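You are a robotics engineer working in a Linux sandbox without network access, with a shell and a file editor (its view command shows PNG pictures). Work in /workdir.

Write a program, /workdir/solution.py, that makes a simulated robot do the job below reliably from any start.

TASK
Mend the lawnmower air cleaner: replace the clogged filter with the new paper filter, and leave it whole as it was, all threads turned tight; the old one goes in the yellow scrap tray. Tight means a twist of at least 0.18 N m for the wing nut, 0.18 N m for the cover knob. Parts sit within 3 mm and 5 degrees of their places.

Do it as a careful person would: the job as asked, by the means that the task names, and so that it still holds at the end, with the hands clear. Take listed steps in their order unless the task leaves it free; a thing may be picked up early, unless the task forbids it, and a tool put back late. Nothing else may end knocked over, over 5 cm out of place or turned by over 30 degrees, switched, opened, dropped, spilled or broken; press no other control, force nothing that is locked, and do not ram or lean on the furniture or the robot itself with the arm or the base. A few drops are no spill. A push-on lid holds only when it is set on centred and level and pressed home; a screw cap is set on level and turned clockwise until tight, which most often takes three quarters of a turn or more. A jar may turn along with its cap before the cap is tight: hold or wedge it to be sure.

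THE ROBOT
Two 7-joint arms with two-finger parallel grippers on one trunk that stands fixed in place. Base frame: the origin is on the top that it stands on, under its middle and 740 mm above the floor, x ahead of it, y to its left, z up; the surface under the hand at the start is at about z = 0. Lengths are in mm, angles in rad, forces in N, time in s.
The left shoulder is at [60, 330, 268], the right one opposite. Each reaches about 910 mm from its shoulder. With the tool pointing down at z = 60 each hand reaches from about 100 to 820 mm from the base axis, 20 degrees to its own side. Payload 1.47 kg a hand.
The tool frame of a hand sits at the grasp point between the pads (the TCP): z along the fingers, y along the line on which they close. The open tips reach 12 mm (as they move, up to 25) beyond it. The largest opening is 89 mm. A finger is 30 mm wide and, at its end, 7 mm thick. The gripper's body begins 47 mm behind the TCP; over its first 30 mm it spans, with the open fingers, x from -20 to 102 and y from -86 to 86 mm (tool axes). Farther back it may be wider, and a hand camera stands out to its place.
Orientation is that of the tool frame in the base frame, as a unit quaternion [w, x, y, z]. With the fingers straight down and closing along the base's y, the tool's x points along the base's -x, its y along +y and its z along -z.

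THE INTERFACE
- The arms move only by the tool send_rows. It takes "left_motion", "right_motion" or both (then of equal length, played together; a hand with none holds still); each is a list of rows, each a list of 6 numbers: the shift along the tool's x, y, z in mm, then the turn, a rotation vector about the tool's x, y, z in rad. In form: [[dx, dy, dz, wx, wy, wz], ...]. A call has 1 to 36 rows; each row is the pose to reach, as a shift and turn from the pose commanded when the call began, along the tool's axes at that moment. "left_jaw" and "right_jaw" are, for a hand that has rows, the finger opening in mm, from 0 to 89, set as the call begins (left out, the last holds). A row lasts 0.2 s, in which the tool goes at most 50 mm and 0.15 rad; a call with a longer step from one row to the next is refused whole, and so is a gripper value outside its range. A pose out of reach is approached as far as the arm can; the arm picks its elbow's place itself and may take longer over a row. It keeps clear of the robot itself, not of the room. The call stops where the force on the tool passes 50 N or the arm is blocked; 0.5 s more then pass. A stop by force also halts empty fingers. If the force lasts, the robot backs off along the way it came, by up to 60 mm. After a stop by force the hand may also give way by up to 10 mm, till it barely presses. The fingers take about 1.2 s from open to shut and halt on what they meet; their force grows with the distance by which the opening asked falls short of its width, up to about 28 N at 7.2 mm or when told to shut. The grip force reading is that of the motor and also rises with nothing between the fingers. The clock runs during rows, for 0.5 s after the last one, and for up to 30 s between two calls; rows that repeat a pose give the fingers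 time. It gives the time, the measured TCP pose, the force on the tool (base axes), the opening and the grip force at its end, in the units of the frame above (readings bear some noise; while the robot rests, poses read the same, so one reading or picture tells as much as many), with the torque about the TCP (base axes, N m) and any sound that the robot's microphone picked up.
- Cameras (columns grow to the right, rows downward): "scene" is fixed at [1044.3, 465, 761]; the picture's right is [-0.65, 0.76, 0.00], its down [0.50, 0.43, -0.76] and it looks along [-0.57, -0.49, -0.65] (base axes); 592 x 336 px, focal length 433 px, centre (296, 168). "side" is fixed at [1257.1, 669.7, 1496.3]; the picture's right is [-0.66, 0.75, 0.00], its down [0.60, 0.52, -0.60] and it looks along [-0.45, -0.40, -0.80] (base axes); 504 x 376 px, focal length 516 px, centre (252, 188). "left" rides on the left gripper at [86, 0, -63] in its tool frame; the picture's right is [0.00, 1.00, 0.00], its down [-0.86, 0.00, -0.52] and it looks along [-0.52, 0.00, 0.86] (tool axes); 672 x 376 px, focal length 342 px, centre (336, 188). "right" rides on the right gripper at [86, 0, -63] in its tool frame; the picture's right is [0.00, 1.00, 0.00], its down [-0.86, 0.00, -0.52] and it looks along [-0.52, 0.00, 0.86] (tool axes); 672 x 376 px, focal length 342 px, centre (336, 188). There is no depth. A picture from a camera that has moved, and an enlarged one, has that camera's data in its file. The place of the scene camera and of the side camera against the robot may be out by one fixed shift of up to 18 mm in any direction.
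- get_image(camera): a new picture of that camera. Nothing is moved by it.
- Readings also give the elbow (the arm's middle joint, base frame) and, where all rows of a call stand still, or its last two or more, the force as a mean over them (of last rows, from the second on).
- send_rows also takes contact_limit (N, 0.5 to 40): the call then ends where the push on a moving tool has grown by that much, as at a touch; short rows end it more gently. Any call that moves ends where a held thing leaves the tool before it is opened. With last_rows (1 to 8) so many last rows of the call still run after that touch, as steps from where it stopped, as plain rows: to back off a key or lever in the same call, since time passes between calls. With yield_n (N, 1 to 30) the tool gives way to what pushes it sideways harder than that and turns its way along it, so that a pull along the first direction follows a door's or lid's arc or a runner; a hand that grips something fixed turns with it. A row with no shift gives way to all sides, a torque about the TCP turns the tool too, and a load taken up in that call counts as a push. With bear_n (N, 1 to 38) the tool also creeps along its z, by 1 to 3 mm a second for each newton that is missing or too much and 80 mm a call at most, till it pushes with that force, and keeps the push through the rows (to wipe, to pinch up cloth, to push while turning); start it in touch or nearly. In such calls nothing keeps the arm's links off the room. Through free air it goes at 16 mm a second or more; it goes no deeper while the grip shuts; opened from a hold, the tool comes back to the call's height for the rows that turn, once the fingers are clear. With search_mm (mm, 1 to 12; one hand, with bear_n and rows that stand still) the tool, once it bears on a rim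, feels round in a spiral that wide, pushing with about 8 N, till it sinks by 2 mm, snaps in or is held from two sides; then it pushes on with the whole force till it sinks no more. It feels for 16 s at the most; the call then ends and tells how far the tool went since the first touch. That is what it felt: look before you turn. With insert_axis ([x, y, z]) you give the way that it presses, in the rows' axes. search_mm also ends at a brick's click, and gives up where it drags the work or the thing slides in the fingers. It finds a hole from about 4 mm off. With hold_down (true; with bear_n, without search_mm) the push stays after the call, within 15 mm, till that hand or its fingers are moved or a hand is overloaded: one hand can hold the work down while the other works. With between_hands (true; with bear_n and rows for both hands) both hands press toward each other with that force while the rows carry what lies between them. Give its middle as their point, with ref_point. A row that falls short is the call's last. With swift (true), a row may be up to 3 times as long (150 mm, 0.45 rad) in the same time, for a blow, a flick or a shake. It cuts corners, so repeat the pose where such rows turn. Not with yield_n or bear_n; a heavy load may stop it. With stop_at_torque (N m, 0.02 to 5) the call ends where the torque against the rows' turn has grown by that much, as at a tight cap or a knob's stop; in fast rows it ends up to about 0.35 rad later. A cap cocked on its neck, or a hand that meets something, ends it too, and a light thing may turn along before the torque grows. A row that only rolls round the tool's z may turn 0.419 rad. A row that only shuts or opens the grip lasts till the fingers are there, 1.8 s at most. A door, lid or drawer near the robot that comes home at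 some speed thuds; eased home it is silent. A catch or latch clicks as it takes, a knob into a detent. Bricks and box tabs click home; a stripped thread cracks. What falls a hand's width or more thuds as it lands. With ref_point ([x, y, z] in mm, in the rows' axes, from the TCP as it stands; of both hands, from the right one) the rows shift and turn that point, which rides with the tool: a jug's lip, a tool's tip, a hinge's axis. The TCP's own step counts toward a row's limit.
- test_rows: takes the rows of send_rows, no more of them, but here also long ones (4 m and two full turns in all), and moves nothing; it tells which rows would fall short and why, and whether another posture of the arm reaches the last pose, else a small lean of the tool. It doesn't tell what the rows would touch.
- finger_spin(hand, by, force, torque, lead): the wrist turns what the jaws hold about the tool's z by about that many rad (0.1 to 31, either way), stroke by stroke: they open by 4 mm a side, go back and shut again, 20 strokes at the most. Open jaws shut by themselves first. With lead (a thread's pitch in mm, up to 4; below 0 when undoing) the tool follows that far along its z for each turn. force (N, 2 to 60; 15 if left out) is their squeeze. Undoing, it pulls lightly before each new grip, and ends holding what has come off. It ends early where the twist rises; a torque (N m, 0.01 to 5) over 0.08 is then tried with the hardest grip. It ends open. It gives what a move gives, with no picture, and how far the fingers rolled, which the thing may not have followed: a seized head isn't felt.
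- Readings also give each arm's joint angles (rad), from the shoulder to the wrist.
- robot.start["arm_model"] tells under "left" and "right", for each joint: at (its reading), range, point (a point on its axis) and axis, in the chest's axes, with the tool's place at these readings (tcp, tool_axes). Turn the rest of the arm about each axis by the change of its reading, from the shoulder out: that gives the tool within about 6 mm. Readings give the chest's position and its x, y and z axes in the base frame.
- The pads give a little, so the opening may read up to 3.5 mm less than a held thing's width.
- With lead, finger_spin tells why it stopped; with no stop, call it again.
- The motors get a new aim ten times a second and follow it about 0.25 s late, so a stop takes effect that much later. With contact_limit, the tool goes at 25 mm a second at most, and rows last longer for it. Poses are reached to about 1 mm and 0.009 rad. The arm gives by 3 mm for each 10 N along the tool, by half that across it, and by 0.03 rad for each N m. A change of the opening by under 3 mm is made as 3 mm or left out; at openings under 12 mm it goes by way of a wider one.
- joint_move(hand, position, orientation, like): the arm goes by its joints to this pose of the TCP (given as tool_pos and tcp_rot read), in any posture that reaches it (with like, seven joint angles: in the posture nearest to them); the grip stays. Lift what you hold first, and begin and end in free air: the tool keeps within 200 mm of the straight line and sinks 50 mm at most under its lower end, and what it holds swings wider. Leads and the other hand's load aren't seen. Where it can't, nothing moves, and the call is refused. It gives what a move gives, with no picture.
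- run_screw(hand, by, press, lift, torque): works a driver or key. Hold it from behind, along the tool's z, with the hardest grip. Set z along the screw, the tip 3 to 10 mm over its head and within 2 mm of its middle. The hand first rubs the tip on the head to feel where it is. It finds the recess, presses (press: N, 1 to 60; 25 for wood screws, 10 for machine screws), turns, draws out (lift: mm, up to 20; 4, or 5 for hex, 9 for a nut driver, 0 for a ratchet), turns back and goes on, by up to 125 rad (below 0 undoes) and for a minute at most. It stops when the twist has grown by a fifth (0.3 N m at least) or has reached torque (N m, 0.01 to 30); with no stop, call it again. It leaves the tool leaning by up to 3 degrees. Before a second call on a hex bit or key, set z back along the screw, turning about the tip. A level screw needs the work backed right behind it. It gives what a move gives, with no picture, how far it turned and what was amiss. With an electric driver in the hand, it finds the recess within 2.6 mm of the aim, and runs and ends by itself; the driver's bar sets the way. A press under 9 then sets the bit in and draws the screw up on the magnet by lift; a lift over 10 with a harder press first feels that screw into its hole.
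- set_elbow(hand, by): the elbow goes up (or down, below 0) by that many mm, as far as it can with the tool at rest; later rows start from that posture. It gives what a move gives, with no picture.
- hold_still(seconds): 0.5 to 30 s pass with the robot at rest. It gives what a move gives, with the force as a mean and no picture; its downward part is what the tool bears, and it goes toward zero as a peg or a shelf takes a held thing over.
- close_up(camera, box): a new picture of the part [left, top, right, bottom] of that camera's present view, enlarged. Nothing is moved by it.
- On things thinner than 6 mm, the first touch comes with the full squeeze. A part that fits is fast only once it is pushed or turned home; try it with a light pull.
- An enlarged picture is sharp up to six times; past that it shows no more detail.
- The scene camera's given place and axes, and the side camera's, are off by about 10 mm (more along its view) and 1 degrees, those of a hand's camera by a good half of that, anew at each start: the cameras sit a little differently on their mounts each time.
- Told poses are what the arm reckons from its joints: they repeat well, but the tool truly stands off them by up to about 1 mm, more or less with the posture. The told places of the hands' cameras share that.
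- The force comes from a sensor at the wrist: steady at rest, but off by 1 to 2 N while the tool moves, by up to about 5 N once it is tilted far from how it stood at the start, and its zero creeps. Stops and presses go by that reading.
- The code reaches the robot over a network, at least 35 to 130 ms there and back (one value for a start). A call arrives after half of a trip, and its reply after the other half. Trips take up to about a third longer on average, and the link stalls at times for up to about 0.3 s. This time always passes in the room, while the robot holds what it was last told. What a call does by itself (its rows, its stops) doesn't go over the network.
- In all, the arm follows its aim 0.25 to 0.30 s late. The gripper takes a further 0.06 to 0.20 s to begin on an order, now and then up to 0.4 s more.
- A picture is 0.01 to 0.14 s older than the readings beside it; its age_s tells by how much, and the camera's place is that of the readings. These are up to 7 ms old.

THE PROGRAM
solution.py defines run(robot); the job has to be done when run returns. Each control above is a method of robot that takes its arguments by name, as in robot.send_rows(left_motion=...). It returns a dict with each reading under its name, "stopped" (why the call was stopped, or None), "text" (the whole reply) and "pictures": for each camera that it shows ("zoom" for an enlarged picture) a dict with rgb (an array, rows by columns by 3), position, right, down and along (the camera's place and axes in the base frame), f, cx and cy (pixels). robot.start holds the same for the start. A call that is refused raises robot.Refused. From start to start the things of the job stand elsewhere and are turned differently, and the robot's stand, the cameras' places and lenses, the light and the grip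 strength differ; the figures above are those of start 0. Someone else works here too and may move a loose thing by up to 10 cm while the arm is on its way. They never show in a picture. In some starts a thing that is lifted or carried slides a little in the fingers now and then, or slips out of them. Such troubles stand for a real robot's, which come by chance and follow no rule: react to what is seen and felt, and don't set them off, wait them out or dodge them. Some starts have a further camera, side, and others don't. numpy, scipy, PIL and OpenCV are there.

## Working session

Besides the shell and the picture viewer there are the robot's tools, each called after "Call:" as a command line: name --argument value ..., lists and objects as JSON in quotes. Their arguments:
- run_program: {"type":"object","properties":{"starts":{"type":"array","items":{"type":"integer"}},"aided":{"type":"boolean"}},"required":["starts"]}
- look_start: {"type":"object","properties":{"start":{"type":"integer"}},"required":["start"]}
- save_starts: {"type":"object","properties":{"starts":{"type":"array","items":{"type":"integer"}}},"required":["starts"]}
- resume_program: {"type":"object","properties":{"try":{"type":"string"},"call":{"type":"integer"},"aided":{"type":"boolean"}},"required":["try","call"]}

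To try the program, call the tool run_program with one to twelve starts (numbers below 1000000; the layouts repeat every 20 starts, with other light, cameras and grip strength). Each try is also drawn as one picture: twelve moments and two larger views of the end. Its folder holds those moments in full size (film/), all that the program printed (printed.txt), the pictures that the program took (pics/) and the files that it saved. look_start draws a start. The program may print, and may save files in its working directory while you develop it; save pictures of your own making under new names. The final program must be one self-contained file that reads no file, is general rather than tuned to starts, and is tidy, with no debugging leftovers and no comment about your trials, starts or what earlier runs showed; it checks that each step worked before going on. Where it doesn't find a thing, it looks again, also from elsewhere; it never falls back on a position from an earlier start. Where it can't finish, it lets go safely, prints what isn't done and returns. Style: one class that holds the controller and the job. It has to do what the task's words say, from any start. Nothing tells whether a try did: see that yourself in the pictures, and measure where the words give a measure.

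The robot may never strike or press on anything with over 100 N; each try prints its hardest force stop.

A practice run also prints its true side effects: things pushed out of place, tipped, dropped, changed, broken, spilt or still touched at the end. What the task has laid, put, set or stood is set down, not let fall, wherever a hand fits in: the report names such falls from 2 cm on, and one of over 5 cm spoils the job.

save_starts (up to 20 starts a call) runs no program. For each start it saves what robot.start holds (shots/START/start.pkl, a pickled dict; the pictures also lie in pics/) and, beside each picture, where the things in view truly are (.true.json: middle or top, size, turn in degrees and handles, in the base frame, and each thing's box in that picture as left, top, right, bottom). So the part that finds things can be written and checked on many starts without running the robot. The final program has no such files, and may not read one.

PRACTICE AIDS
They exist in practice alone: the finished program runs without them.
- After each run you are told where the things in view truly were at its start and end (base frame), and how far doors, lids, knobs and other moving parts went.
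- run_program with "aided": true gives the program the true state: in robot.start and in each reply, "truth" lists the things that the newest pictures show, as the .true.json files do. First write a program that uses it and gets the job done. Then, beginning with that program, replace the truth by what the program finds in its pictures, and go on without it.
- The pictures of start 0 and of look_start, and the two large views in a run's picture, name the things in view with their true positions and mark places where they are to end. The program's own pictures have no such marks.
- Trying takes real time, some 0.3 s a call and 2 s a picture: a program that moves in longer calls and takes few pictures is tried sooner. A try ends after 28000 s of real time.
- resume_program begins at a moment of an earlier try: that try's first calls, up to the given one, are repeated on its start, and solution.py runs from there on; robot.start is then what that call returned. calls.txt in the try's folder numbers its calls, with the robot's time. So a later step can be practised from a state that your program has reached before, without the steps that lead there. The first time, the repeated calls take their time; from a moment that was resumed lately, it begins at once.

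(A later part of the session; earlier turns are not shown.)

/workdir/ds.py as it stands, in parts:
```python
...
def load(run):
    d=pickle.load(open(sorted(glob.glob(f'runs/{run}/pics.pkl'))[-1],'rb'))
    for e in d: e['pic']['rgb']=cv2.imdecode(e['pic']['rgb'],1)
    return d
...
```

View /workdir/v.png

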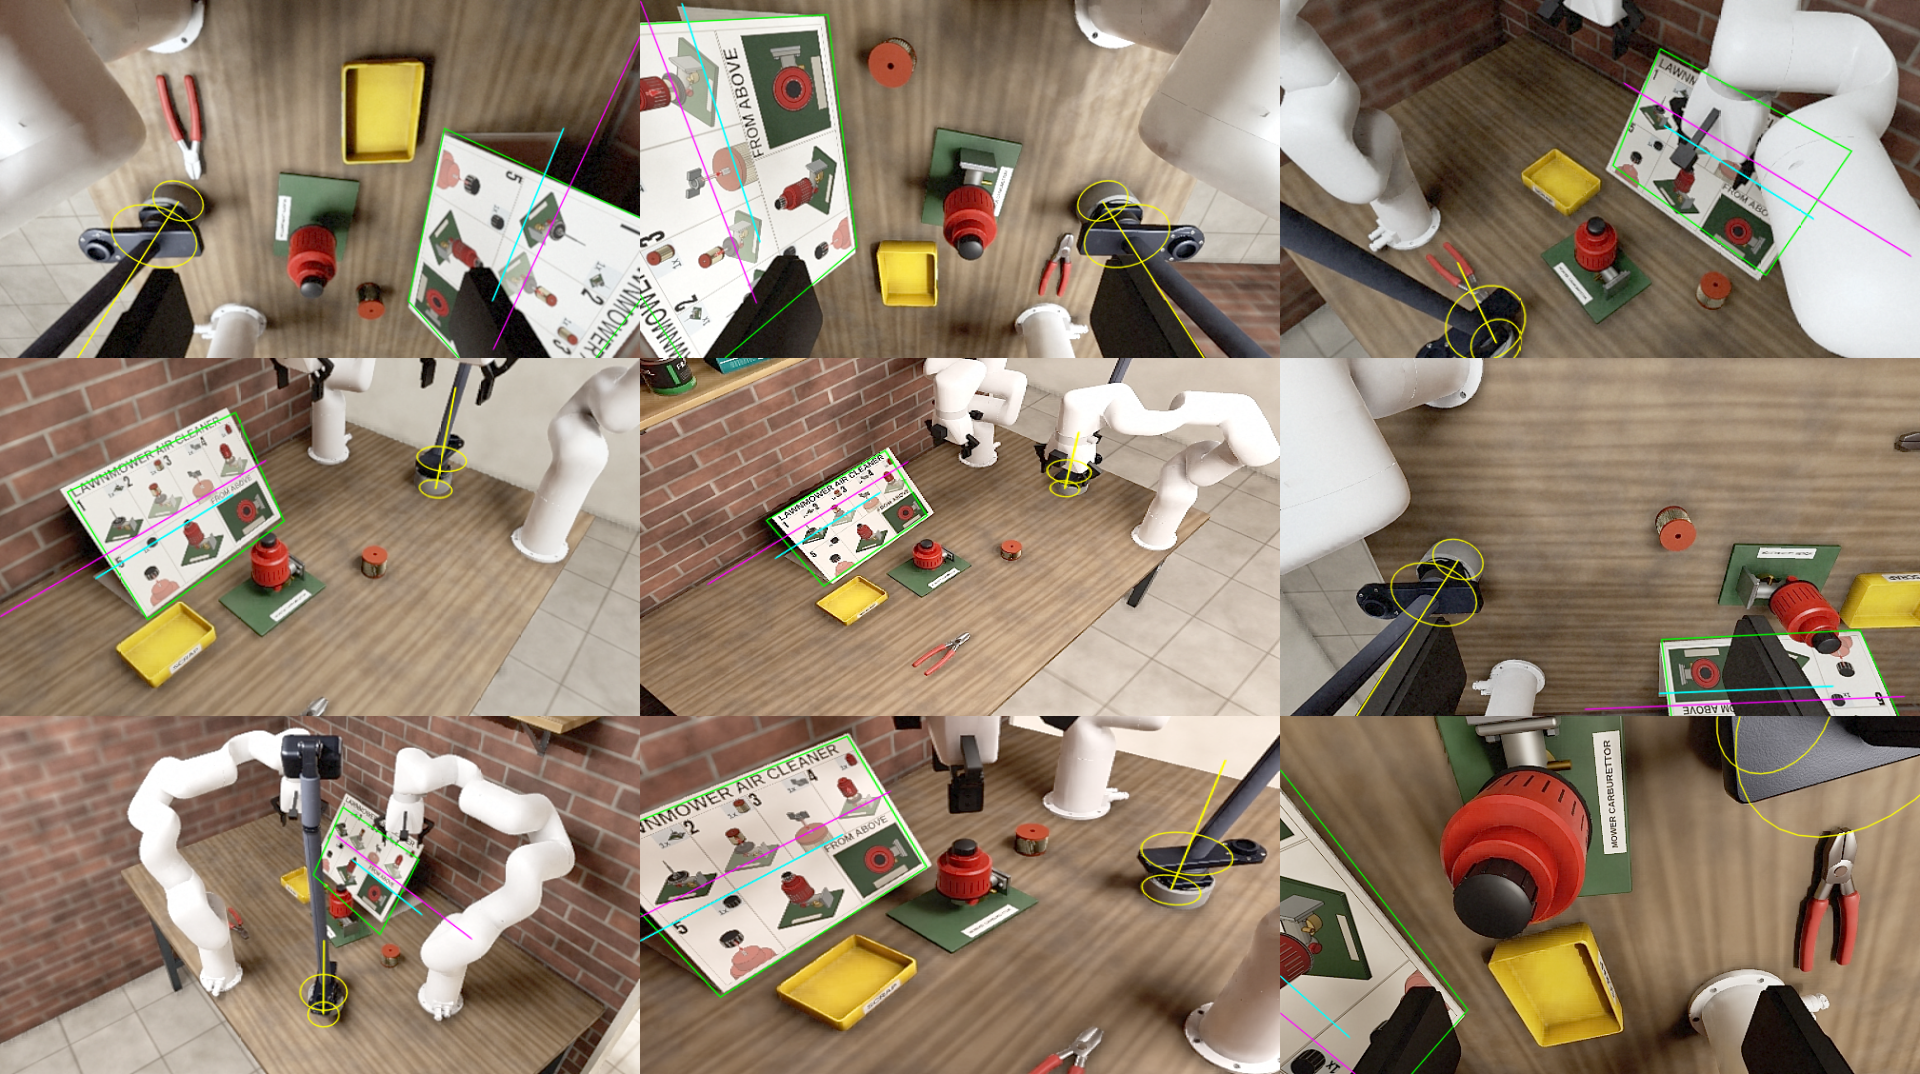

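```bash
cd /workdir && ls && cat job1.py
```

```text
base_exp.py
dbg0.py
dbg1.py
ds.py
e1.py
e10.py
e2.py
e3.py
e4.py
e5.py
e6.py
e7.py
e8.py
e9.py
job0.py
job1.py
m_left0.png
m_left1.png
m_right0.png
m_right1.png
m_scene0.png
m_scene1.png
mont.py
ortho.py
pics
runs
shots
solution.py
start0
survey.py
v.png
x1.py
x2.py
x3.py
import numpy as np
import cv2
from scipy.spatial.transform import Rotation

PI = np.pi
UP = np.array([0.0, 0.0, 1.0])
HANDS = ("left", "right")
PARTS = {
    "knob": dict(radius=17, height=19, seat=154, pinch=14.5, width=33.5, opening=48, pitch=1.0),
    "cover": dict(radius=38.5, height=82, seat=72, pinch=76, width=47.6, opening=68),
    "nut": dict(radius=17, height=14, seat=130, pinch=14.3, width=15.6, opening=46, pitch=1.25),
    "old filter": dict(radius=28, height=52, seat=78, pinch=45, width=56, opening=74),
    "new filter": dict(radius=28, height=52, seat=78, pinch=41, width=56, opening=78),
}
STUD_TOP = 168
PINCH = 12
MAX_ROLL = 2.4

class Trouble(Exception):
    pass

def wrap(a):
    return (a + PI) % (2 * PI) - PI

def turn_z(a):
    return Rotation.from_euler("z", a).as_matrix()

def at(xy, z):
    return np.array([xy[0], xy[1], z], float)

class Job:
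    def __init__(self, robot):
        self.robot = robot
        self.state = dict(robot.start)
        model = robot.start["arm_model"]
        chest = np.array(robot.start["chest position"])
        self.shoulder = {h: chest + model[h]["point"][1] for h in HANDS}
        self.roll_sign = {h: np.sign(np.dot(model[h]["axis"][6], model[h]["tool_axes"][2])) for h in HANDS}
        self.aim = {h: self.pose(h) for h in HANDS}
        self.hand = "right"
        self.held = None
        self.places = {}
        self.stack = ['old filter', 'nut', 'cover', 'knob']

    def pose(self, hand):
        w, x, y, z = self.state[hand + "_tcp_rot"]
        return np.array(self.state[hand + "_tool_pos"], float), Rotation.from_quat([x, y, z, w]).as_matrix()

    def azimuth(self, hand, p):
        return np.arctan2(p[1] - self.shoulder[hand][1], p[0] - self.shoulder[hand][0])

    def radius(self, hand, p):
        return np.hypot(p[1] - self.shoulder[hand][1], p[0] - self.shoulder[hand][0])

    def axes(self, hand, p, roll, tilt=0.0):
        return turn_z(self.azimuth(hand, p) - roll) @ np.diag([1.0, -1, -1]) @ Rotation.from_euler("y", tilt).as_matrix()

    def attitude(self, hand):
        p, R = self.aim[hand]
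        heading = np.arctan2(R[0, 1], -R[1, 1])
        joint = self.roll_sign[hand] * self.state[hand + "_joint angles"][6]
        return joint + wrap(self.azimuth(hand, p) - heading - joint), np.arcsin(R[2, 0])

    def stretch(self, hand, p, tilt=0.0):
        return np.hypot(self.radius(hand, p) - 247 * np.sin(tilt) - 76 * np.cos(tilt),
                        p[2] + 247 * np.cos(tilt) - 76 * np.sin(tilt) - self.shoulder[hand][2])

    def lean_for(self, hand, p):
        if self.radius(hand, p) > 200:
            for tilt in (0, 0.15, 0.3, 0.45, 0.6):
                if self.stretch(hand, p, tilt) < 630:
                    return tilt
        return None

    def play(self, poses, jaw=None, hand=None, **limits):
        hand = hand or self.hand
        steps = []
        for (p, R), (q, S) in zip([self.aim[hand]] + poses, poses):
            turn, shift = Rotation.from_matrix(R.T @ S).as_rotvec(), np.linalg.norm(q - p)
            fast = shift < 0.95 and np.linalg.norm(turn[:2]) < 0.03
            n = int(max(shift / 49, np.linalg.norm(turn) / (0.41 if fast else 0.148))) + 1
            steps += [(p + (q - p) * i / n, R @ Rotation.from_rotvec(turn * i / n).as_matrix()) for i in range(1, n + 1)]
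        for i in range(0, len(steps), 36):
            p0, R0 = self.aim[hand]
            chunk = steps[i:i + 36]
            rows = [[*(R0.T @ (p - p0)), *Rotation.from_matrix(R0.T @ R).as_rotvec()] for p, R in chunk]
            order = {hand + "_motion": np.round(rows, 5).tolist()}
            if jaw is not None:
                order[hand + "_jaw"] = float(jaw)
            reply = self.robot.send_rows(**order, **limits)
            self.state.update(reply)
            self.aim[hand] = chunk[-1]
            if reply["stopped"] or "out of reach" in reply["text"]:
                self.aim[hand] = self.pose(hand)
                if "left the tool" in reply["text"]:
                    raise Trouble(f"the {self.held} slipped out")
                return reply["stopped"] or "out of reach"
            if "bear_n" in limits:
                self.aim[hand] = at(chunk[-1][0], self.pose(hand)[0][2]), chunk[-1][1]
        return None

    def travel(self, way, roll=None, tilt=None, jaw=None, hand=None):
        hand = hand or self.hand
        roll0, tilt0 = self.attitude(hand)
        roll = roll0 if roll is None else roll
        tilt = tilt0 if tilt is None else tilt
        step = 20 if self.held else 45
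        poses = []
        start = self.aim[hand][0]
        spans = [np.linalg.norm((b - a)[:2]) for a, b in zip([start] + way, way)]
        turning = int(np.argmax(spans)) if max(spans) > 5 else (len(way) - 1) // 2
        for k, end in enumerate(way):
            a = (roll0, tilt0) if k <= turning else (roll, tilt)
            b = (roll0, tilt0) if k < turning else (roll, tilt)
            t = np.linspace(0, 1, 200)
            line = start + np.outer(t, end - start)
            out = line[:, :2] - self.shoulder[hand][:2]
            r = np.linalg.norm(out, axis=1)
            line[:, :2] += out * np.maximum(0, min(r[0], r[-1], 300) / r - 1)[:, None]
            rolls, tilts = a[0] + t * (b[0] - a[0]), a[1] + t * (b[1] - a[1])
            headings = np.unwrap(self.azimuth(hand, line.T)) - rolls
            limit = 0.38 if np.linalg.norm(end - start) < 2 and abs(tilts).max() < 0.02 else 0.14
            cost = np.maximum(np.linalg.norm(np.diff(line, axis=0), axis=1) / step,
                              np.hypot(np.diff(headings), np.diff(tilts)) / limit)
            cost = np.concatenate([[0], np.cumsum(cost + 1e-9)])
            n = int(np.ceil(cost[-1]))
            weights = np.array([0.5] + [1.0] * (n - 1) + [0.5]) if n > 1 else np.ones(1)
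            for s in np.interp(np.cumsum(weights) / weights.sum() * cost[-1], cost, t):
                p = np.array([np.interp(s, t, c) for c in line.T])
                poses.append((p, self.axes(hand, p, np.interp(s, t, rolls), np.interp(s, t, tilts))))
            start = end
        stop = self.play(poses, jaw, hand)
        if stop:
            raise Trouble(stop)
        (p, R), (q, S) = self.aim[hand], self.pose(hand)
        self.aim[hand] = p + 0.4 * (q - p), Rotation.from_rotvec(0.4 * Rotation.from_matrix(S @ R.T).as_rotvec()).as_matrix() @ R

    def slide(self, target, limit, jaw=None):
        p, R = self.aim[self.hand]
        n = max(1, int(np.ceil(np.linalg.norm(target - p) / 5)))
        stop = self.play([(p + (target - p) * i / n, R) for i in range(1, n + 1)], jaw, contact_limit=limit)
        if stop and "as was asked" not in stop:
            raise Trouble(stop)
        if stop:
            self.aim[self.hand] = at(target, self.pose(self.hand)[0][2]), R
        return bool(stop)

    def jaws(self, opening):
        self.play([self.aim[self.hand]], opening)
        return self.state[self.hand + "_gripper_width"]

    def picture(self, camera=None):
        camera = camera or self.hand
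        reply = self.robot.get_image(camera=camera)
        self.state.update(reply)
        return reply["pictures"][camera]

    def obstacles(self, but=None):
        cols = [(0, 0, 65, 900)] + [(*self.shoulder[h][:2], 85, 380) for h in HANDS]
        cols += [(*self.stud, 42, 174), (*self.stud, 90, 80), (*self.stud, 115, 12), (*self.tray[:2], 85, 56)]
        cols += [(*p[:2], PARTS[n]["radius"], p[2] + PARTS[n]["height"]) for n, p in self.places.items() if n != but]
        R = turn_z(self.leaflet[2])[:2, :2]
        for u in np.linspace(-200, 200, 17):
            for v in np.linspace(-86, 86, 8):
                cols.append((*(self.leaflet[:2] + R @ (u, v)), 14, min(265, (v + 105) * 1.9)))
        cols += [(*(self.leaflet[:2] + R @ (u, 140)), 25, 900) for u in range(-800, 801, 40)]
        return np.array(cols, float)

    def clearance(self, p, R, opening, cols):
        side = opening / 2 + 6
        balls = np.array([(0, s * y, z, r) for s in (-1, 1) for y, z, r in ((side, 8, 15), (side + 6, -18, 17), (66, -48, 20), (35, -105, 45))]
                         + [(86, 0, -66, 22), (0, 0, -190, 55)], float)
        c = p + balls[:, :3] @ R.T
        across = np.linalg.norm(c[:, None, :2] - cols[:, :2], axis=2) - cols[:, 2]
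        above = c[:, None, 2] - cols[:, 3]
        gap = np.hypot(np.maximum(across, 0), np.maximum(above, 0)) + np.minimum(np.maximum(across, above), 0) - balls[:, 3:]
        return gap.min(axis=1)

    def best_roll(self, p, name, rolls=None, hand=None):
        hand = hand or self.hand
        cols = self.obstacles(but=name)
        now = self.attitude(hand)[0]
        rolls = np.linspace(-2.2, 2.2, 23) if rolls is None else rolls
        return min(rolls, key=lambda roll: 0.02 * abs(roll - now) + np.exp(
            -self.clearance(p, self.axes(hand, p, roll), PARTS[name]["opening"], cols) / 25).sum())

    def hop(self, target, roll=None, tilt=0.0, jaw=None):
        start = self.aim[self.hand][0]
        hang = PARTS[self.held]["pinch"] + PINCH if self.held else 26
        cols = self.obstacles(but=self.held)
        cols = cols[cols[:, 3] < 300]
        line = start[:2] + np.outer(np.linspace(0, 1, 30), (target - start)[:2])
        gap = np.linalg.norm(line[:, None] - cols[:, :2], axis=2).min(axis=0) - cols[:, 2]
        z = max([start[2], target[2]] + list(cols[gap < 65, 3] + hang + 15) + list(cols[gap < 125, 3] - 30))
        z0 = z if self.stretch(self.hand, at(target, z), tilt) < 635 else max(target[2], min(z, 245))
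        way = [at(start, z)] * int(z > start[2] + 1) + [at(target, z0)] + [target] * int(z0 > target[2] + 1)
        self.travel(way, roll, tilt, jaw)

    def stow(self, hand):
        side = np.sign(self.shoulder[hand][1])
        R = turn_z(self.leaflet[2])
        best = None
        for a in np.arange(0, 1.45, 0.2):
            p = at(self.shoulder[hand][:2] + 320 * np.array([np.cos(a), side * np.sin(a)]), 400)
            if best is not None and (p[:2] - self.leaflet[:2]) @ R[:2, 1] > -20:
                break
            best = p
        self.travel([at(self.aim[hand][0], 400), best], side * 1.6, 0, 89, hand)

    def free_spot(self, name, hands=()):
        cols = self.obstacles(but=name)
        g = np.stack(np.meshgrid(np.arange(60, 800, 10), np.arange(-500, 500, 10)), -1).reshape(-1, 2).astype(float)
        gap = np.linalg.norm(g[:, None] - cols[:, :2], axis=2) - cols[:, 2]
        room = np.minimum((gap - np.where(cols[:, 3] > 70, 35, 0)).min(axis=1), self.bare(g)) - PARTS[name]["radius"]
        cost = np.linalg.norm(g - self.stud, axis=1) + 6 * np.maximum(0, 60 - room)
        for hand in {self.hand, *hands}:
            r = self.radius(hand, g.T)
            cost += 5 * np.maximum(0, np.maximum(280 - r, r - 590))
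        return at(g[np.argmin(cost)], 0)

    def tcp_for(self, name, foot, roll, tilt=0.0):
        pinch = foot + PARTS[name]["pinch"] * UP
        return pinch - PINCH * self.axes(self.hand, pinch, roll, tilt)[:, 2]

    def shut(self, name, foot):
        width = self.jaws(0)
        if abs(width - PARTS[name]["width"]) > 3:
            raise Trouble("grip")
        p, R = self.pose(self.hand)
        self.offset = R.T @ (foot - p) * (1, 0, 1)
        self.held = name
        self.grip_tilt = round(self.attitude(self.hand)[1] / 0.05) * 0.05

    def release(self):
        self.jaws(PARTS[self.held]["opening"])
        self.held = None

    def use(self, hand):
        if hand != self.hand:
            self.stow(self.hand)
            self.hand = hand

    def pick(self, name, tilt=0.0):
        part = PARTS[name]
        yaw = None
        for k in range(5):
            foot = self.places[name]
            rolls = None
            if tilt:
                rolls = [0.0]
            elif name == "nut" and yaw is not None:
                base = wrap(2 * (self.azimuth(self.hand, foot) - yaw)) / 2
                rolls = [r for r in (base - PI, base, base + PI) if abs(r) < MAX_ROLL]
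            roll = self.best_roll(self.tcp_for(name, foot, 0), name, rolls)
            p = self.tcp_for(name, foot, roll, tilt)
            self.hop(at(p, foot[2] + part["height"] + 42), roll, tilt, part["opening"])
            known = name != "nut" or yaw is not None
            self.places[name], yaw = self.locate(name, foot)
            if known and np.linalg.norm(self.places[name] - foot) < 3:
                break
        foot = self.places[name]
        if self.slide(self.tcp_for(name, foot, roll, tilt), 6):
            raise Trouble("touched")
        self.shut(name, foot)
        del self.places[name]
        self.travel([self.aim[self.hand][0] + 30 * UP])

    def tcp_holding(self, foot, roll, tilt=0.0):
        p = foot + 40 * UP
        for _ in range(3):
            p = foot - self.axes(self.hand, p, roll, tilt) @ self.offset
        return p

    def set_down(self, foot, roll=None, tilt=0.0):
        name = self.held
        tilt = self.grip_tilt
        if roll is None:
            roll = 0.0 if tilt else self.best_roll(self.tcp_holding(foot, 0), name)
        p = self.tcp_holding(foot, roll, tilt)
        self.hop(p + 25 * UP, roll, tilt)
        self.picture(); self.tag("over spot")
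        self.slide(p - 8 * UP, 3)
        self.release()
        self.places[name] = foot
        self.travel([at(p, foot[2] + PARTS[name]["height"] + 80)])
        self.locate(name, foot)

    def view_carb(self, stage, roll, tilt=0.0):
        z = STUD_TOP + 25 + (PARTS[self.held]["pinch"] + PINCH if self.held else 35)
        p = at(self.stud, z)
        R = self.axes(self.hand, p, roll)
        aside = min((-1, 1), key=lambda s: abs(self.radius(self.hand, p + s * R[:, 1]) - 400))
        self.hop(p - 15 * R[:, 0] + (aside * (PARTS[self.held]["radius"] + 35) * R[:, 1] if self.held else 0), roll, tilt)
        return self.locate_stud(stage)

    def take_off(self, name, roll=0.0, tilt=0.0):
        part = PARTS[name]
        self.view_carb(name, roll)
        foot = at(self.stud, part["seat"])
        p = self.tcp_for(name, foot, roll, tilt)
        self.travel([at(p, STUD_TOP + 40)], roll, tilt, part["opening"])
        if self.slide(p, 6):
            raise Trouble("touched")
        self.shut(name, foot)
        self.draw_off()

    def draw_off(self):
        self.stack.remove(self.held)
        self.places.pop(self.held, None)
        if self.slide(at(self.aim[self.hand][0], STUD_TOP + 16 + PARTS[self.held]["pinch"] + PINCH), 8):
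            raise Trouble("stuck")

    def twist(self, z, roll, step=0.38):
        (p, _), roll0 = self.aim[self.hand], self.attitude(self.hand)[0]
        n = max(1, int(np.ceil(abs(roll - roll0) / step)))
        return [(at(self.stud, p[2] + (z - p[2]) * i / n), self.axes(self.hand, self.stud, roll0 + (roll - roll0) * i / n)) for i in range(1, n + 1)]

    def push(self):
        return self.state.get(self.hand + "_mean force", self.state[self.hand + "_wrist_force"])[2]

    def unscrew(self, name):
        part = PARTS[name]
        yaw = self.view_carb(name, 0.0)
        if name == "nut":
            start, end = wrap(2 * (self.azimuth(self.hand, self.stud) - yaw - 0.8)) / 2 + 0.8, -PI / 2
        else:
            start, end = 2.3, -2.3
        z = part["seat"] + part["pinch"] + PINCH
        self.travel([at(self.stud, STUD_TOP + 40)], start, jaw=part["opening"])
        zero = self.state[self.hand + "_wrist_force"][2]
        if self.slide(at(self.stud, z), 6):
            raise Trouble("touched")
        self.turned = 0
        for k in range(30):
            self.shut(name, at(self.stud, z - part["pinch"] - PINCH))
            z += part["pitch"] * (start - end) / (2 * PI)
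            self.turned += start - end
            rows = self.twist(z, end, 0.38 if k else 0.2)
            self.play(rows + [(rows[-1][0] + 2 * UP, rows[-1][1])] * 3)
            if self.push() - zero > -1.8 and not self.slide(at(self.stud, z + 9), 5):
                return self.draw_off()
            start = -end
            self.held = None
            self.play([(at(self.stud, z), self.aim[self.hand][1])] * 3 + self.twist(z, start), part["opening"])
        raise Trouble("thread")

    def mount(self, roll):
        name = self.held
        part = PARTS[name]
        self.view_carb("for " + name, roll)
        p = self.tcp_holding(at(self.stud, STUD_TOP + 8), roll)
        self.travel([at(p, self.aim[self.hand][0][2]), p], roll)
        self.picture()
        self.slide(p + (part["seat"] - STUD_TOP - 14) * UP, 4)
        p, R = self.pose(self.hand)
        high = (p + R @ self.offset)[2] - part["seat"]
        self.log("mounted", high)
        if high > (10 if name == "nut" else 8 if name == "knob" else 4):
            raise Trouble("not seated")
        self.stack.append(name)
        if "pitch" in part:
            self.screw(name)
        self.release()
        self.travel([at(self.aim[self.hand][0], STUD_TOP + 60)])

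    def screw(self, name):
        part = PARTS[name]
        end = PI / 2 if name == "nut" else 2.2
        zero = self.state[self.hand + "_ft_torque"][2]
        self.play(self.twist(self.aim[self.hand][0][2], end, 0.3), bear_n=4)
        self.log("pull", self.slide(self.aim[self.hand][0] + 5 * UP, 5))
        z = part["seat"] + part["pinch"] + PINCH + 5.5 * part["pitch"]
        for k in range(30):
            roll = self.attitude(self.hand)[0]
            start = roll - PI * np.floor((roll + MAX_ROLL) / PI) if name == "nut" else -end
            self.play([self.aim[self.hand]] * 3 + self.twist(z, start), part["opening"])
            self.jaws(0)
            z = max(z - part["pitch"] * (end - start) / (2 * PI), part["seat"] + part["pinch"] + PINCH)
            if self.play(self.twist(z, end, 0.3), stop_at_torque=0.13):
                for j in range(20):
                    roll = self.attitude(self.hand)[0]
                    if roll > 2.7:
                        break
                    self.play(self.twist(z, roll + 0.05))
                    if self.state[self.hand + "_ft_torque"][2] - zero > 0.36:
                        return self.log("tight", k, self.state[self.hand + "_ft_torque"][2])
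        raise Trouble("thread")

    def recover(self):
        name = self.held
        width = self.jaws(0) if name else 0
        if name and abs(width - PARTS[name]["width"]) < 4 and name not in self.stack:
            self.slide(at(self.aim[self.hand][0], max(self.aim[self.hand][0][2], STUD_TOP + 16 + PARTS[name]["pinch"] + PINCH)), 8)
            return self.set_down(self.free_spot(name))
        self.held = None
        self.jaws(min(89, self.state[self.hand + "_gripper_width"] + 20))
        p = self.aim[self.hand][0]
        self.travel([at(p, max(p[2], 260))], jaw=None)
        if name and name not in self.stack:
            self.places[name] = at(p, 0)
            self.jaws(89)
            self.find(name)

    def attempt(self, step, name):
        for _ in range(4):
            try:
                return step(name)
            except Trouble as trouble:
                self.log("trouble", name, trouble)
                self.recover()
        raise RuntimeError(name)

    def acquire(self, name, tilt=0.0):
        if name in self.stack:
            self.use(self.main)
            return self.unscrew(name) if "pitch" in PARTS[name] else self.take_off(name, 0.0, tilt)
        if self.lean_for(self.hand, self.places[name] + 100 * UP) != 0:
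            hand = self.hand
            self.use(HANDS[hand == "left"])
            self.pick(name)
            self.set_down(self.free_spot(name, HANDS))
            self.use(hand)
        self.pick(name, tilt)

    def remove(self, name):
        self.use(self.main)
        self.acquire(name)
        self.set_down(self.free_spot(name))

    def tray_spot(self, hand):
        out = self.tray[:2] - self.shoulder[hand][:2]
        return at(self.tray[:2] + out * np.clip(208 / np.linalg.norm(out) - 1, 0, 0.14), 4)

    def scrap(self, name):
        self.use(self.main)
        if self.lean_for(self.hand, self.tray_spot(self.hand) + 160 * UP) is None:
            if name in self.stack:
                self.acquire(name)
                self.set_down(self.free_spot(name, HANDS))
            self.use(HANDS[self.main == "left"])
        tilt = self.lean_for(self.hand, self.tray_spot(self.hand) + 160 * UP)
        self.acquire(name, tilt)
        roll = 0.0 if tilt else self.best_roll(self.tray_spot(self.hand) + 60 * UP, name)
        self.hop(self.tcp_holding(at(self.tray_spot(self.hand), 90), roll, tilt), roll, tilt)
        self.locate_tray()
        self.set_down(self.tray_spot(self.hand), roll)

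    def fit(self, name):
        self.use(self.main)
        if name in self.stack:
            self.remove(name)
        self.acquire(name)
        self.mount(-2.2 if "pitch" in PARTS[name] else 0.0)

    def run(self):
        self.travel([np.array([270.0, 250, 430])], -1.9, hand="left")
        self.travel([np.array([270.0, -250, 430])], 1.9, hand="right")
        self.survey([self.picture(h) for h in HANDS])
        def cost(h):
            leans = [self.lean_for(h, p) for p in (at(self.stud, 290), self.places["new filter"] + 100 * UP, self.tray_spot(h) + 160 * UP)]
            return 1000 * (leans[0] != 0) + 300 * (leans[1] != 0) + (300 if leans[2] is None else 200 * leans[2]) + 0.3 * abs(self.radius(h, self.stud) - 420)
        self.main = self.hand = min(HANDS, key=cost)
        self.stow(HANDS[self.hand == "left"])
        for roll, z, back, aside in ((1.8, 240, 0, 0), (0.6, 235, 10, 45), (-0.6, 295, 10, -70), (-1.8, 235, 0, -30)):
            p = at(self.stud, z)
            R = self.axes(self.hand, p, roll)
            self.hop(p - back * R[:, 0] + aside * R[:, 1], roll)
            self.locate_stud("calib")
        for name in ("knob", "cover", "nut"):
            self.attempt(self.remove, name)
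        self.attempt(self.scrap, "old filter")
        for name in ("new filter", "nut", "cover", "knob"):
            self.attempt(self.fit, name)
        self.view_carb("done", 0.0)
```

```bash
cd /workdir && cat dbg1.py ds.py ortho.py; ls runs | tr '\n' ' '; ls shots; cat shots/0/pics/*scene*.true.json 2>/dev/null | head -80
```

```text
import pickle, traceback
NAMES={'knob':'cover knob','cover':'air filter cover','nut':'wing nut','old filter':'clogged filter','new filter':'paper filter','carb':'mower carburettor','tray':'yellow scrap tray','leaflet':'leaflet'}
class Spy:
    def __init__(s,robot):
        s.r=robot; s.start=robot.start; s.Refused=robot.Refused; s.truth={}; s.n=0; s.f=open('trace.txt','w'); s.job=None; s.pics=[]; s.last={}
        s.note(robot.start)
        for k,p in robot.start['pictures'].items(): s.keep('start '+k,p)
    def keep(s,tag,p):
        q=dict(p); q['rgb']=cv2.imencode('.png',p['rgb'])[1]; j=s.job
        s.pics.append(dict(tag=tag,n=s.n,pic=q,truth=dict(s.truth),held=j and j.held,hand=j and j.hand,state={k:v for k,v in (j.state if j else s.start).items() if k not in ('pictures','truth','text')}))
    def note(s,r):
        s.now={}
        for t in r.get('truth') or []:
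            for k,v in NAMES.items():
                if t['name']==v and ('centre' in t or k not in s.now):
                    s.now[k]=s.truth[k]=t
    def __getattr__(s,name):
        def f(**k):
            s.n+=1
            r=getattr(s.r,name)(**k); s.note(r); j=s.job; h=j.hand
            fr=[x.name for x in traceback.extract_stack()[:-1] if x.name not in ('play','run','<module>','_run_module_as_main','_run_code','attempt')][-4:]
            if name in ('get_image','close_up'):
                for c,p in r['pictures'].items(): s.keep('/'.join(fr),p)
            if h+'_tool_pos' in r:
                p=np.array(r[h+'_tool_pos']); w,x,y,z=r[h+'_tcp_rot']; R=Rotation.from_quat([x,y,z,w]).as_matrix()
                inh=''
                if j.held in s.now:
                    t=s.now[j.held]; inh=f" in-hand {np.round(R.T@(np.array(t['centre'])-p),0)} tilt {t['tilt']} yaw {t['yaw']}"
                    q=np.append(R.T@(np.array(t['centre'])-p),t['tilt']); old=s.last.get('inhand')
                    if old and old[0]==j.held and name=='send_rows' and j.held not in j.stack and abs(q-old[1]).max()>2.2: print('   SLID',j.held,np.round(old[1]),np.round(q),'w',r[h+'_gripper_width'],'call',s.n,r['time'],'/'.join(fr))
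                    s.last['inhand']=(j.held,q)
                elif not j.held: s.last['inhand']=None
                print(s.n,r.get('time'),name,'/'.join(fr),p,'q7',r[h+'_joint angles'][6],'F',r[h+'_wrist_force'],'Tz',r[h+'_ft_torque'][2],'w',r[h+'_gripper_width'],'g',r[h+'_finger_force'],j.held,inh,(r['stopped'] or '')[:150],[l for l in r['text'].split('\n') if not l.startswith(('time','left_','right_','chest','left j','right j','stopped'))] or '',file=s.f,flush=True)
            for k_,t in s.now.items():
                c=np.array(t.get('centre',t.get('top')))
                if k_ in s.last and k_!=j.held and np.linalg.norm((c-s.last[k_])[:2])>4 and k_!=getattr(s,'was',None): print('   MOVED',k_,s.last[k_],'->',c,t.get('tilt'),'call',s.n,'/'.join(fr)); print('   MOVED',k_,s.last[k_],c,file=s.f)
                s.last[k_]=c
            s.was=j.held
            return r
        return f
class Aided(Job):
    def log(s,*a): print(s.robot.n,s.held,*a)
    def t(s,k):
        t=s.robot.truth[k]; c=np.array(t.get('centre',t.get('top')),float); return c,np.radians(t['yaw']),t
    def tag(s,t): s.robot.pics[-1]['tag']=t
    def survey(s,pics):
        s.stud=s.t('carb')[0][:2]+(-.3,-.3); c,y,_=s.t('tray'); s.tray=at(c,y)
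        if 'leaflet' not in s.robot.truth: s.picture('scene'); s.picture('side')
        c,y,_=s.t('leaflet'); s.leaflet=at(c,y); s.places['new filter']=at(s.t('new filter')[0],0)
        s.pl=[t for t in s.state['truth']+s.robot.start['truth'] if t['name']=='pliers']
    def bare(s,g):
        d=np.full(len(g),999.)
        for t in s.pl: d=np.linalg.norm(g-t['centre'][:2],axis=1)-80
        return d
    def zoom(s,P,half):
        c=s.last_pic; d=np.array(P)-c['position']; z=d@c['along']
        u=c['cx']+c['f']*(d@c['right'])/z; v=c['cy']+c['f']*(d@c['down'])/z; r=c['f']*half/z
        s.robot.close_up(camera=s.hand,box=[int(max(0,u-r*1.78)),int(max(0,v-r)),int(min(672,u+r*1.78)),int(min(376,v+r))])
    def locate(s,name,foot):
        s.last_pic=s.picture(); s.tag('locate '+name); c,y,t=s.t(name)
        if name=='nut': s.zoom(foot+7*UP,35); s.tag('zoom nut')
        return at(c,t['foot_top_z'][0]),y
    def find(s,name):
        s.robot.hold_still(seconds=2); s.picture(); s.tag('find '+name); s.picture('scene'); s.tag('find scene '+name)
        c,y,t=s.t(name); print('   LANDED',name,t['centre'],'tilt',t['tilt'],t['foot_top_z'],'seen',name in s.robot.now,'hand',s.aim[s.hand][0].round(),'stud',s.stud)
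        if t['tilt']>8 and not (name.endswith('filter') and t['tilt']>172):
            s.hop(at(c,c[2]+130),0.0); s.picture(); s.tag('tipped '+name); raise RuntimeError('tipped')
        if np.linalg.norm(c[:2]-s.stud)<6: s.stack.append(name); del s.places[name]
        else: s.places[name]=at(c,t['foot_top_z'][0])
    def locate_stud(s,stage):
        s.last_pic=s.picture(); s.tag('stud '+stage); s.stud=s.t('carb')[0][:2]+(-.3,-.3)
        if stage=='nut': s.zoom(at(s.stud,137),35); s.tag('zoom stud nut'); return s.t('nut')[1] if 'nut' in s.robot.truth else s.t('carb')[1]
    def locate_tray(s):
        s.picture(); s.tag('tray'); c,y,_=s.t('tray'); s.tray=at(c,y)
def run(robot):
    spy=Spy(robot); job=Aided(spy); spy.job=job
    try: job.run(); print('DONE')
    except Exception as e:
        print('FAIL',spy.n,repr(e)[:200],[x.name for x in traceback.extract_tb(e.__traceback__)])
        robot.hold_still(seconds=2)
        for c in (job.hand,'scene','side'):
            try: job.picture(c); job.tag('fail '+c)
            except Exception: pass
    pickle.dump(spy.pics,open('pics.pkl','wb'))
import pickle,glob,numpy as np,cv2,sys
def load(run):
    d=pickle.load(open(sorted(glob.glob(f'runs/{run}/pics.pkl'))[-1],'rb'))
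    for e in d: e['pic']['rgb']=cv2.imdecode(e['pic']['rgb'],1)
    return d
def sheet(ims,cols=4,w=448,out='v.png',tags=None):
    h=int(w*376/672); rows=(len(ims)+cols-1)//cols
    m=np.zeros((rows*h,cols*w,3),'u1')
    for i,im in enumerate(ims):
        t=cv2.resize(np.ascontiguousarray(im),(w,h),interpolation=cv2.INTER_AREA)
        if tags: cv2.putText(t,tags[i],(3,14),0,0.45,(0,255,255),1,cv2.LINE_AA)
        m[(i//cols)*h:(i//cols+1)*h,(i%cols)*w:(i%cols+1)*w]=t
    cv2.imwrite(out,m[...,::-1])
if __name__=='__main__':
    d=load(sys.argv[1]); pats=sys.argv[4:]
    d=[e for e in d if not pats or any(p in e['tag'] for p in pats)]
    sheet([e['pic']['rgb'] for e in d],int(sys.argv[2]),int(sys.argv[3]),tags=[f"{e['n']} {e['tag'][-24:]}" for e in d])
import pickle,numpy as np,cv2
def proj(c,P):
    d=P-c['position']; z=d@c['along']
    return c['cx']+c['f']*(d@c['right'])/z, c['cy']+c['f']*(d@c['down'])/z, z
def ortho(c,z=0,res=4):
    xs=np.arange(1000,-200,-res); ys=np.arange(700,-700,-res)
    X,Y=np.meshgrid(xs,ys,indexing='ij'); P=np.stack([X,Y,0*X+z],-1).astype(float)
    u,v,d=proj(c,P); u[d<0]=-1
    return cv2.remap(np.ascontiguousarray(c['rgb']),u.astype('f4'),v.astype('f4'),cv2.INTER_LINEAR)
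if __name__=='__main__':
    rows=[]
    for s in (0,2,13,10):
        d=pickle.load(open(f'shots/{s}/start.pkl','rb'))
        ims=[]
        for k in ('scene','side','right','left'):
            im=ortho(d['pictures'][k]); im=(255*(im/255.)**0.7).astype('u1')
            for g in range(0,300,25): im[g,::3]=(0,255,255) if g!=250 else (255,255,255)
            for g in range(0,350,25): im[::3,g]=(0,255,255) if g!=175 else (255,255,255)
            ims.append(im)
        rows.append(np.hstack(ims))
    cv2.imwrite('v.png',np.vstack(rows)[...,::-1])
002_start13 003_start1 004_start1 005_start1 006_start1 007_start1 008_start1 009_start1 010_start13 011_start1 012_start1 013_start1 014_start0 014_start13 015_start1 016_start0 016_start13 016_start2 017_start0 017_start1 017_start11 017_start13 017_start14 017_start15 017_start17 017_start3 017_start4 017_start6 017_start8 017_start9 018_start13 018_start14 018_start21 018_start23 018_start24 018_start27 018_start29 018_start30 018_start37 018_start38 018_start41 018_start8 019_start21 019_start24 019_start43 019_start44 019_start47 019_start49 019_start50 019_start57 019_start58 019_start61 019_start63 019_start64 020_start11 021_start9 0
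1
10
11
12
13
14
15
16
17
18
19
2
3
4
5
6
7
8
9
{"time_s": 0.0, "things": [{"name": "mower carburettor", "centre": [591.0, -50.0, 84.0], "size": [190.0, 140.0, 168.0], "yaw": 177.0, "tilt": 0, "foot_top_z": [0.0, 168.0], "box": [202, 183, 302, 262]}, {"name": "paper filter", "centre": [389.0, 72.0, 26.0], "size": [56.0, 56.0, 52.0], "yaw": -1.0, "tilt": 0, "foot_top_z": [0.0, 52.0], "box": [334, 176, 359, 208]}, {"name": "air filter cover", "centre": [591.0, -50.0, 113.0], "size": [77.0, 77.0, 82.0], "yaw": 177.0, "tilt": 0, "foot_top_z": [72.0, 154.0], "box": [231, 169, 268, 214]}, {"name": "cover knob", "centre": [591.0, -50.0, 163.0], "size": [34.0, 34.0, 19.0], "yaw": 177.0, "tilt": 0, "foot_top_z": [154.0, 173.0], "box": [239, 163, 256, 179]}, {"name": "yellow scrap tray", "top": [820.0, -108.0, 4.0], "size": [136.0, 96.0], "yaw": 180.0}, {"name": "leaflet", "centre": [600.0, -311.0, 133.0], "size": [420.0, 193.0, 265.0], "yaw": -178.0, "tilt": 0, "foot_top_z": [0.0, 265.0], "box": [56, 47, 260, 243]}]}
```

```bash
cd /workdir && python3 ds.py 017_start9 5 400 && cp v.png v1.png && python3 - <<'E'
import ds,glob
for r in sorted(glob.glob('runs/01[6-9]*')+glob.glob('runs/02*')):
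    try:
        d=ds.load(r[5:]); print(r,len(d),[e['tag'] for e in d if 'start' in e['tag']])
    except Exception as e: print(r,'none')
E
```

```text
runs/016_start0 22 ['start scene', 'start right', 'start left', 'start side']
runs/016_start13 17 ['start scene', 'start right', 'start left', 'start side']
runs/016_start2 30 ['start scene', 'start right', 'start left', 'start side']
runs/017_start0 40 ['start scene', 'start right', 'start left', 'start side']
runs/017_start1 11 ['start scene', 'start right', 'start left', 'start side']
runs/017_start11 48 ['start scene', 'start right', 'start left', 'start side']
runs/017_start13 20 ['start scene', 'start right', 'start left', 'start side']
runs/017_start14 41 ['start scene', 'start right', 'start left', 'start side']
runs/017_start15 41 ['start scene', 'start right', 'start left', 'start side']
runs/017_start17 21 ['start scene', 'start right', 'start left', 'start side']
runs/017_start3 11 ['start scene', 'start right', 'start left', 'start side']
runs/017_start4 21 ['start scene', 'start right', 'start left', 'start side']
runs/017_start6 31 ['start scene', 'start right', 'start left', 'start side']
runs/017_start8 19 ['start scene', 'start right', 'start left', 'start side']
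runs/017_start9 46 ['start scene', 'start right', 'start left', 'start side']
runs/018_start13 none
runs/018_start14 none
runs/018_start21 none
runs/018_start23 none
runs/018_start24 none
runs/018_start27 none
runs/018_start29 none
runs/018_start30 none
runs/018_start37 none
runs/018_start38 none
runs/018_start41 none
runs/018_start8 none
runs/019_start21 none
runs/019_start24 none
runs/019_start43 none
runs/019_start44 none
runs/019_start47 none
runs/019_start49 none
runs/019_start50 none
runs/019_start57 none
runs/019_start58 none
runs/019_start61 none
runs/019_start63 none
runs/019_start64 none
runs/020_start11 none
runs/021_start9 none
```

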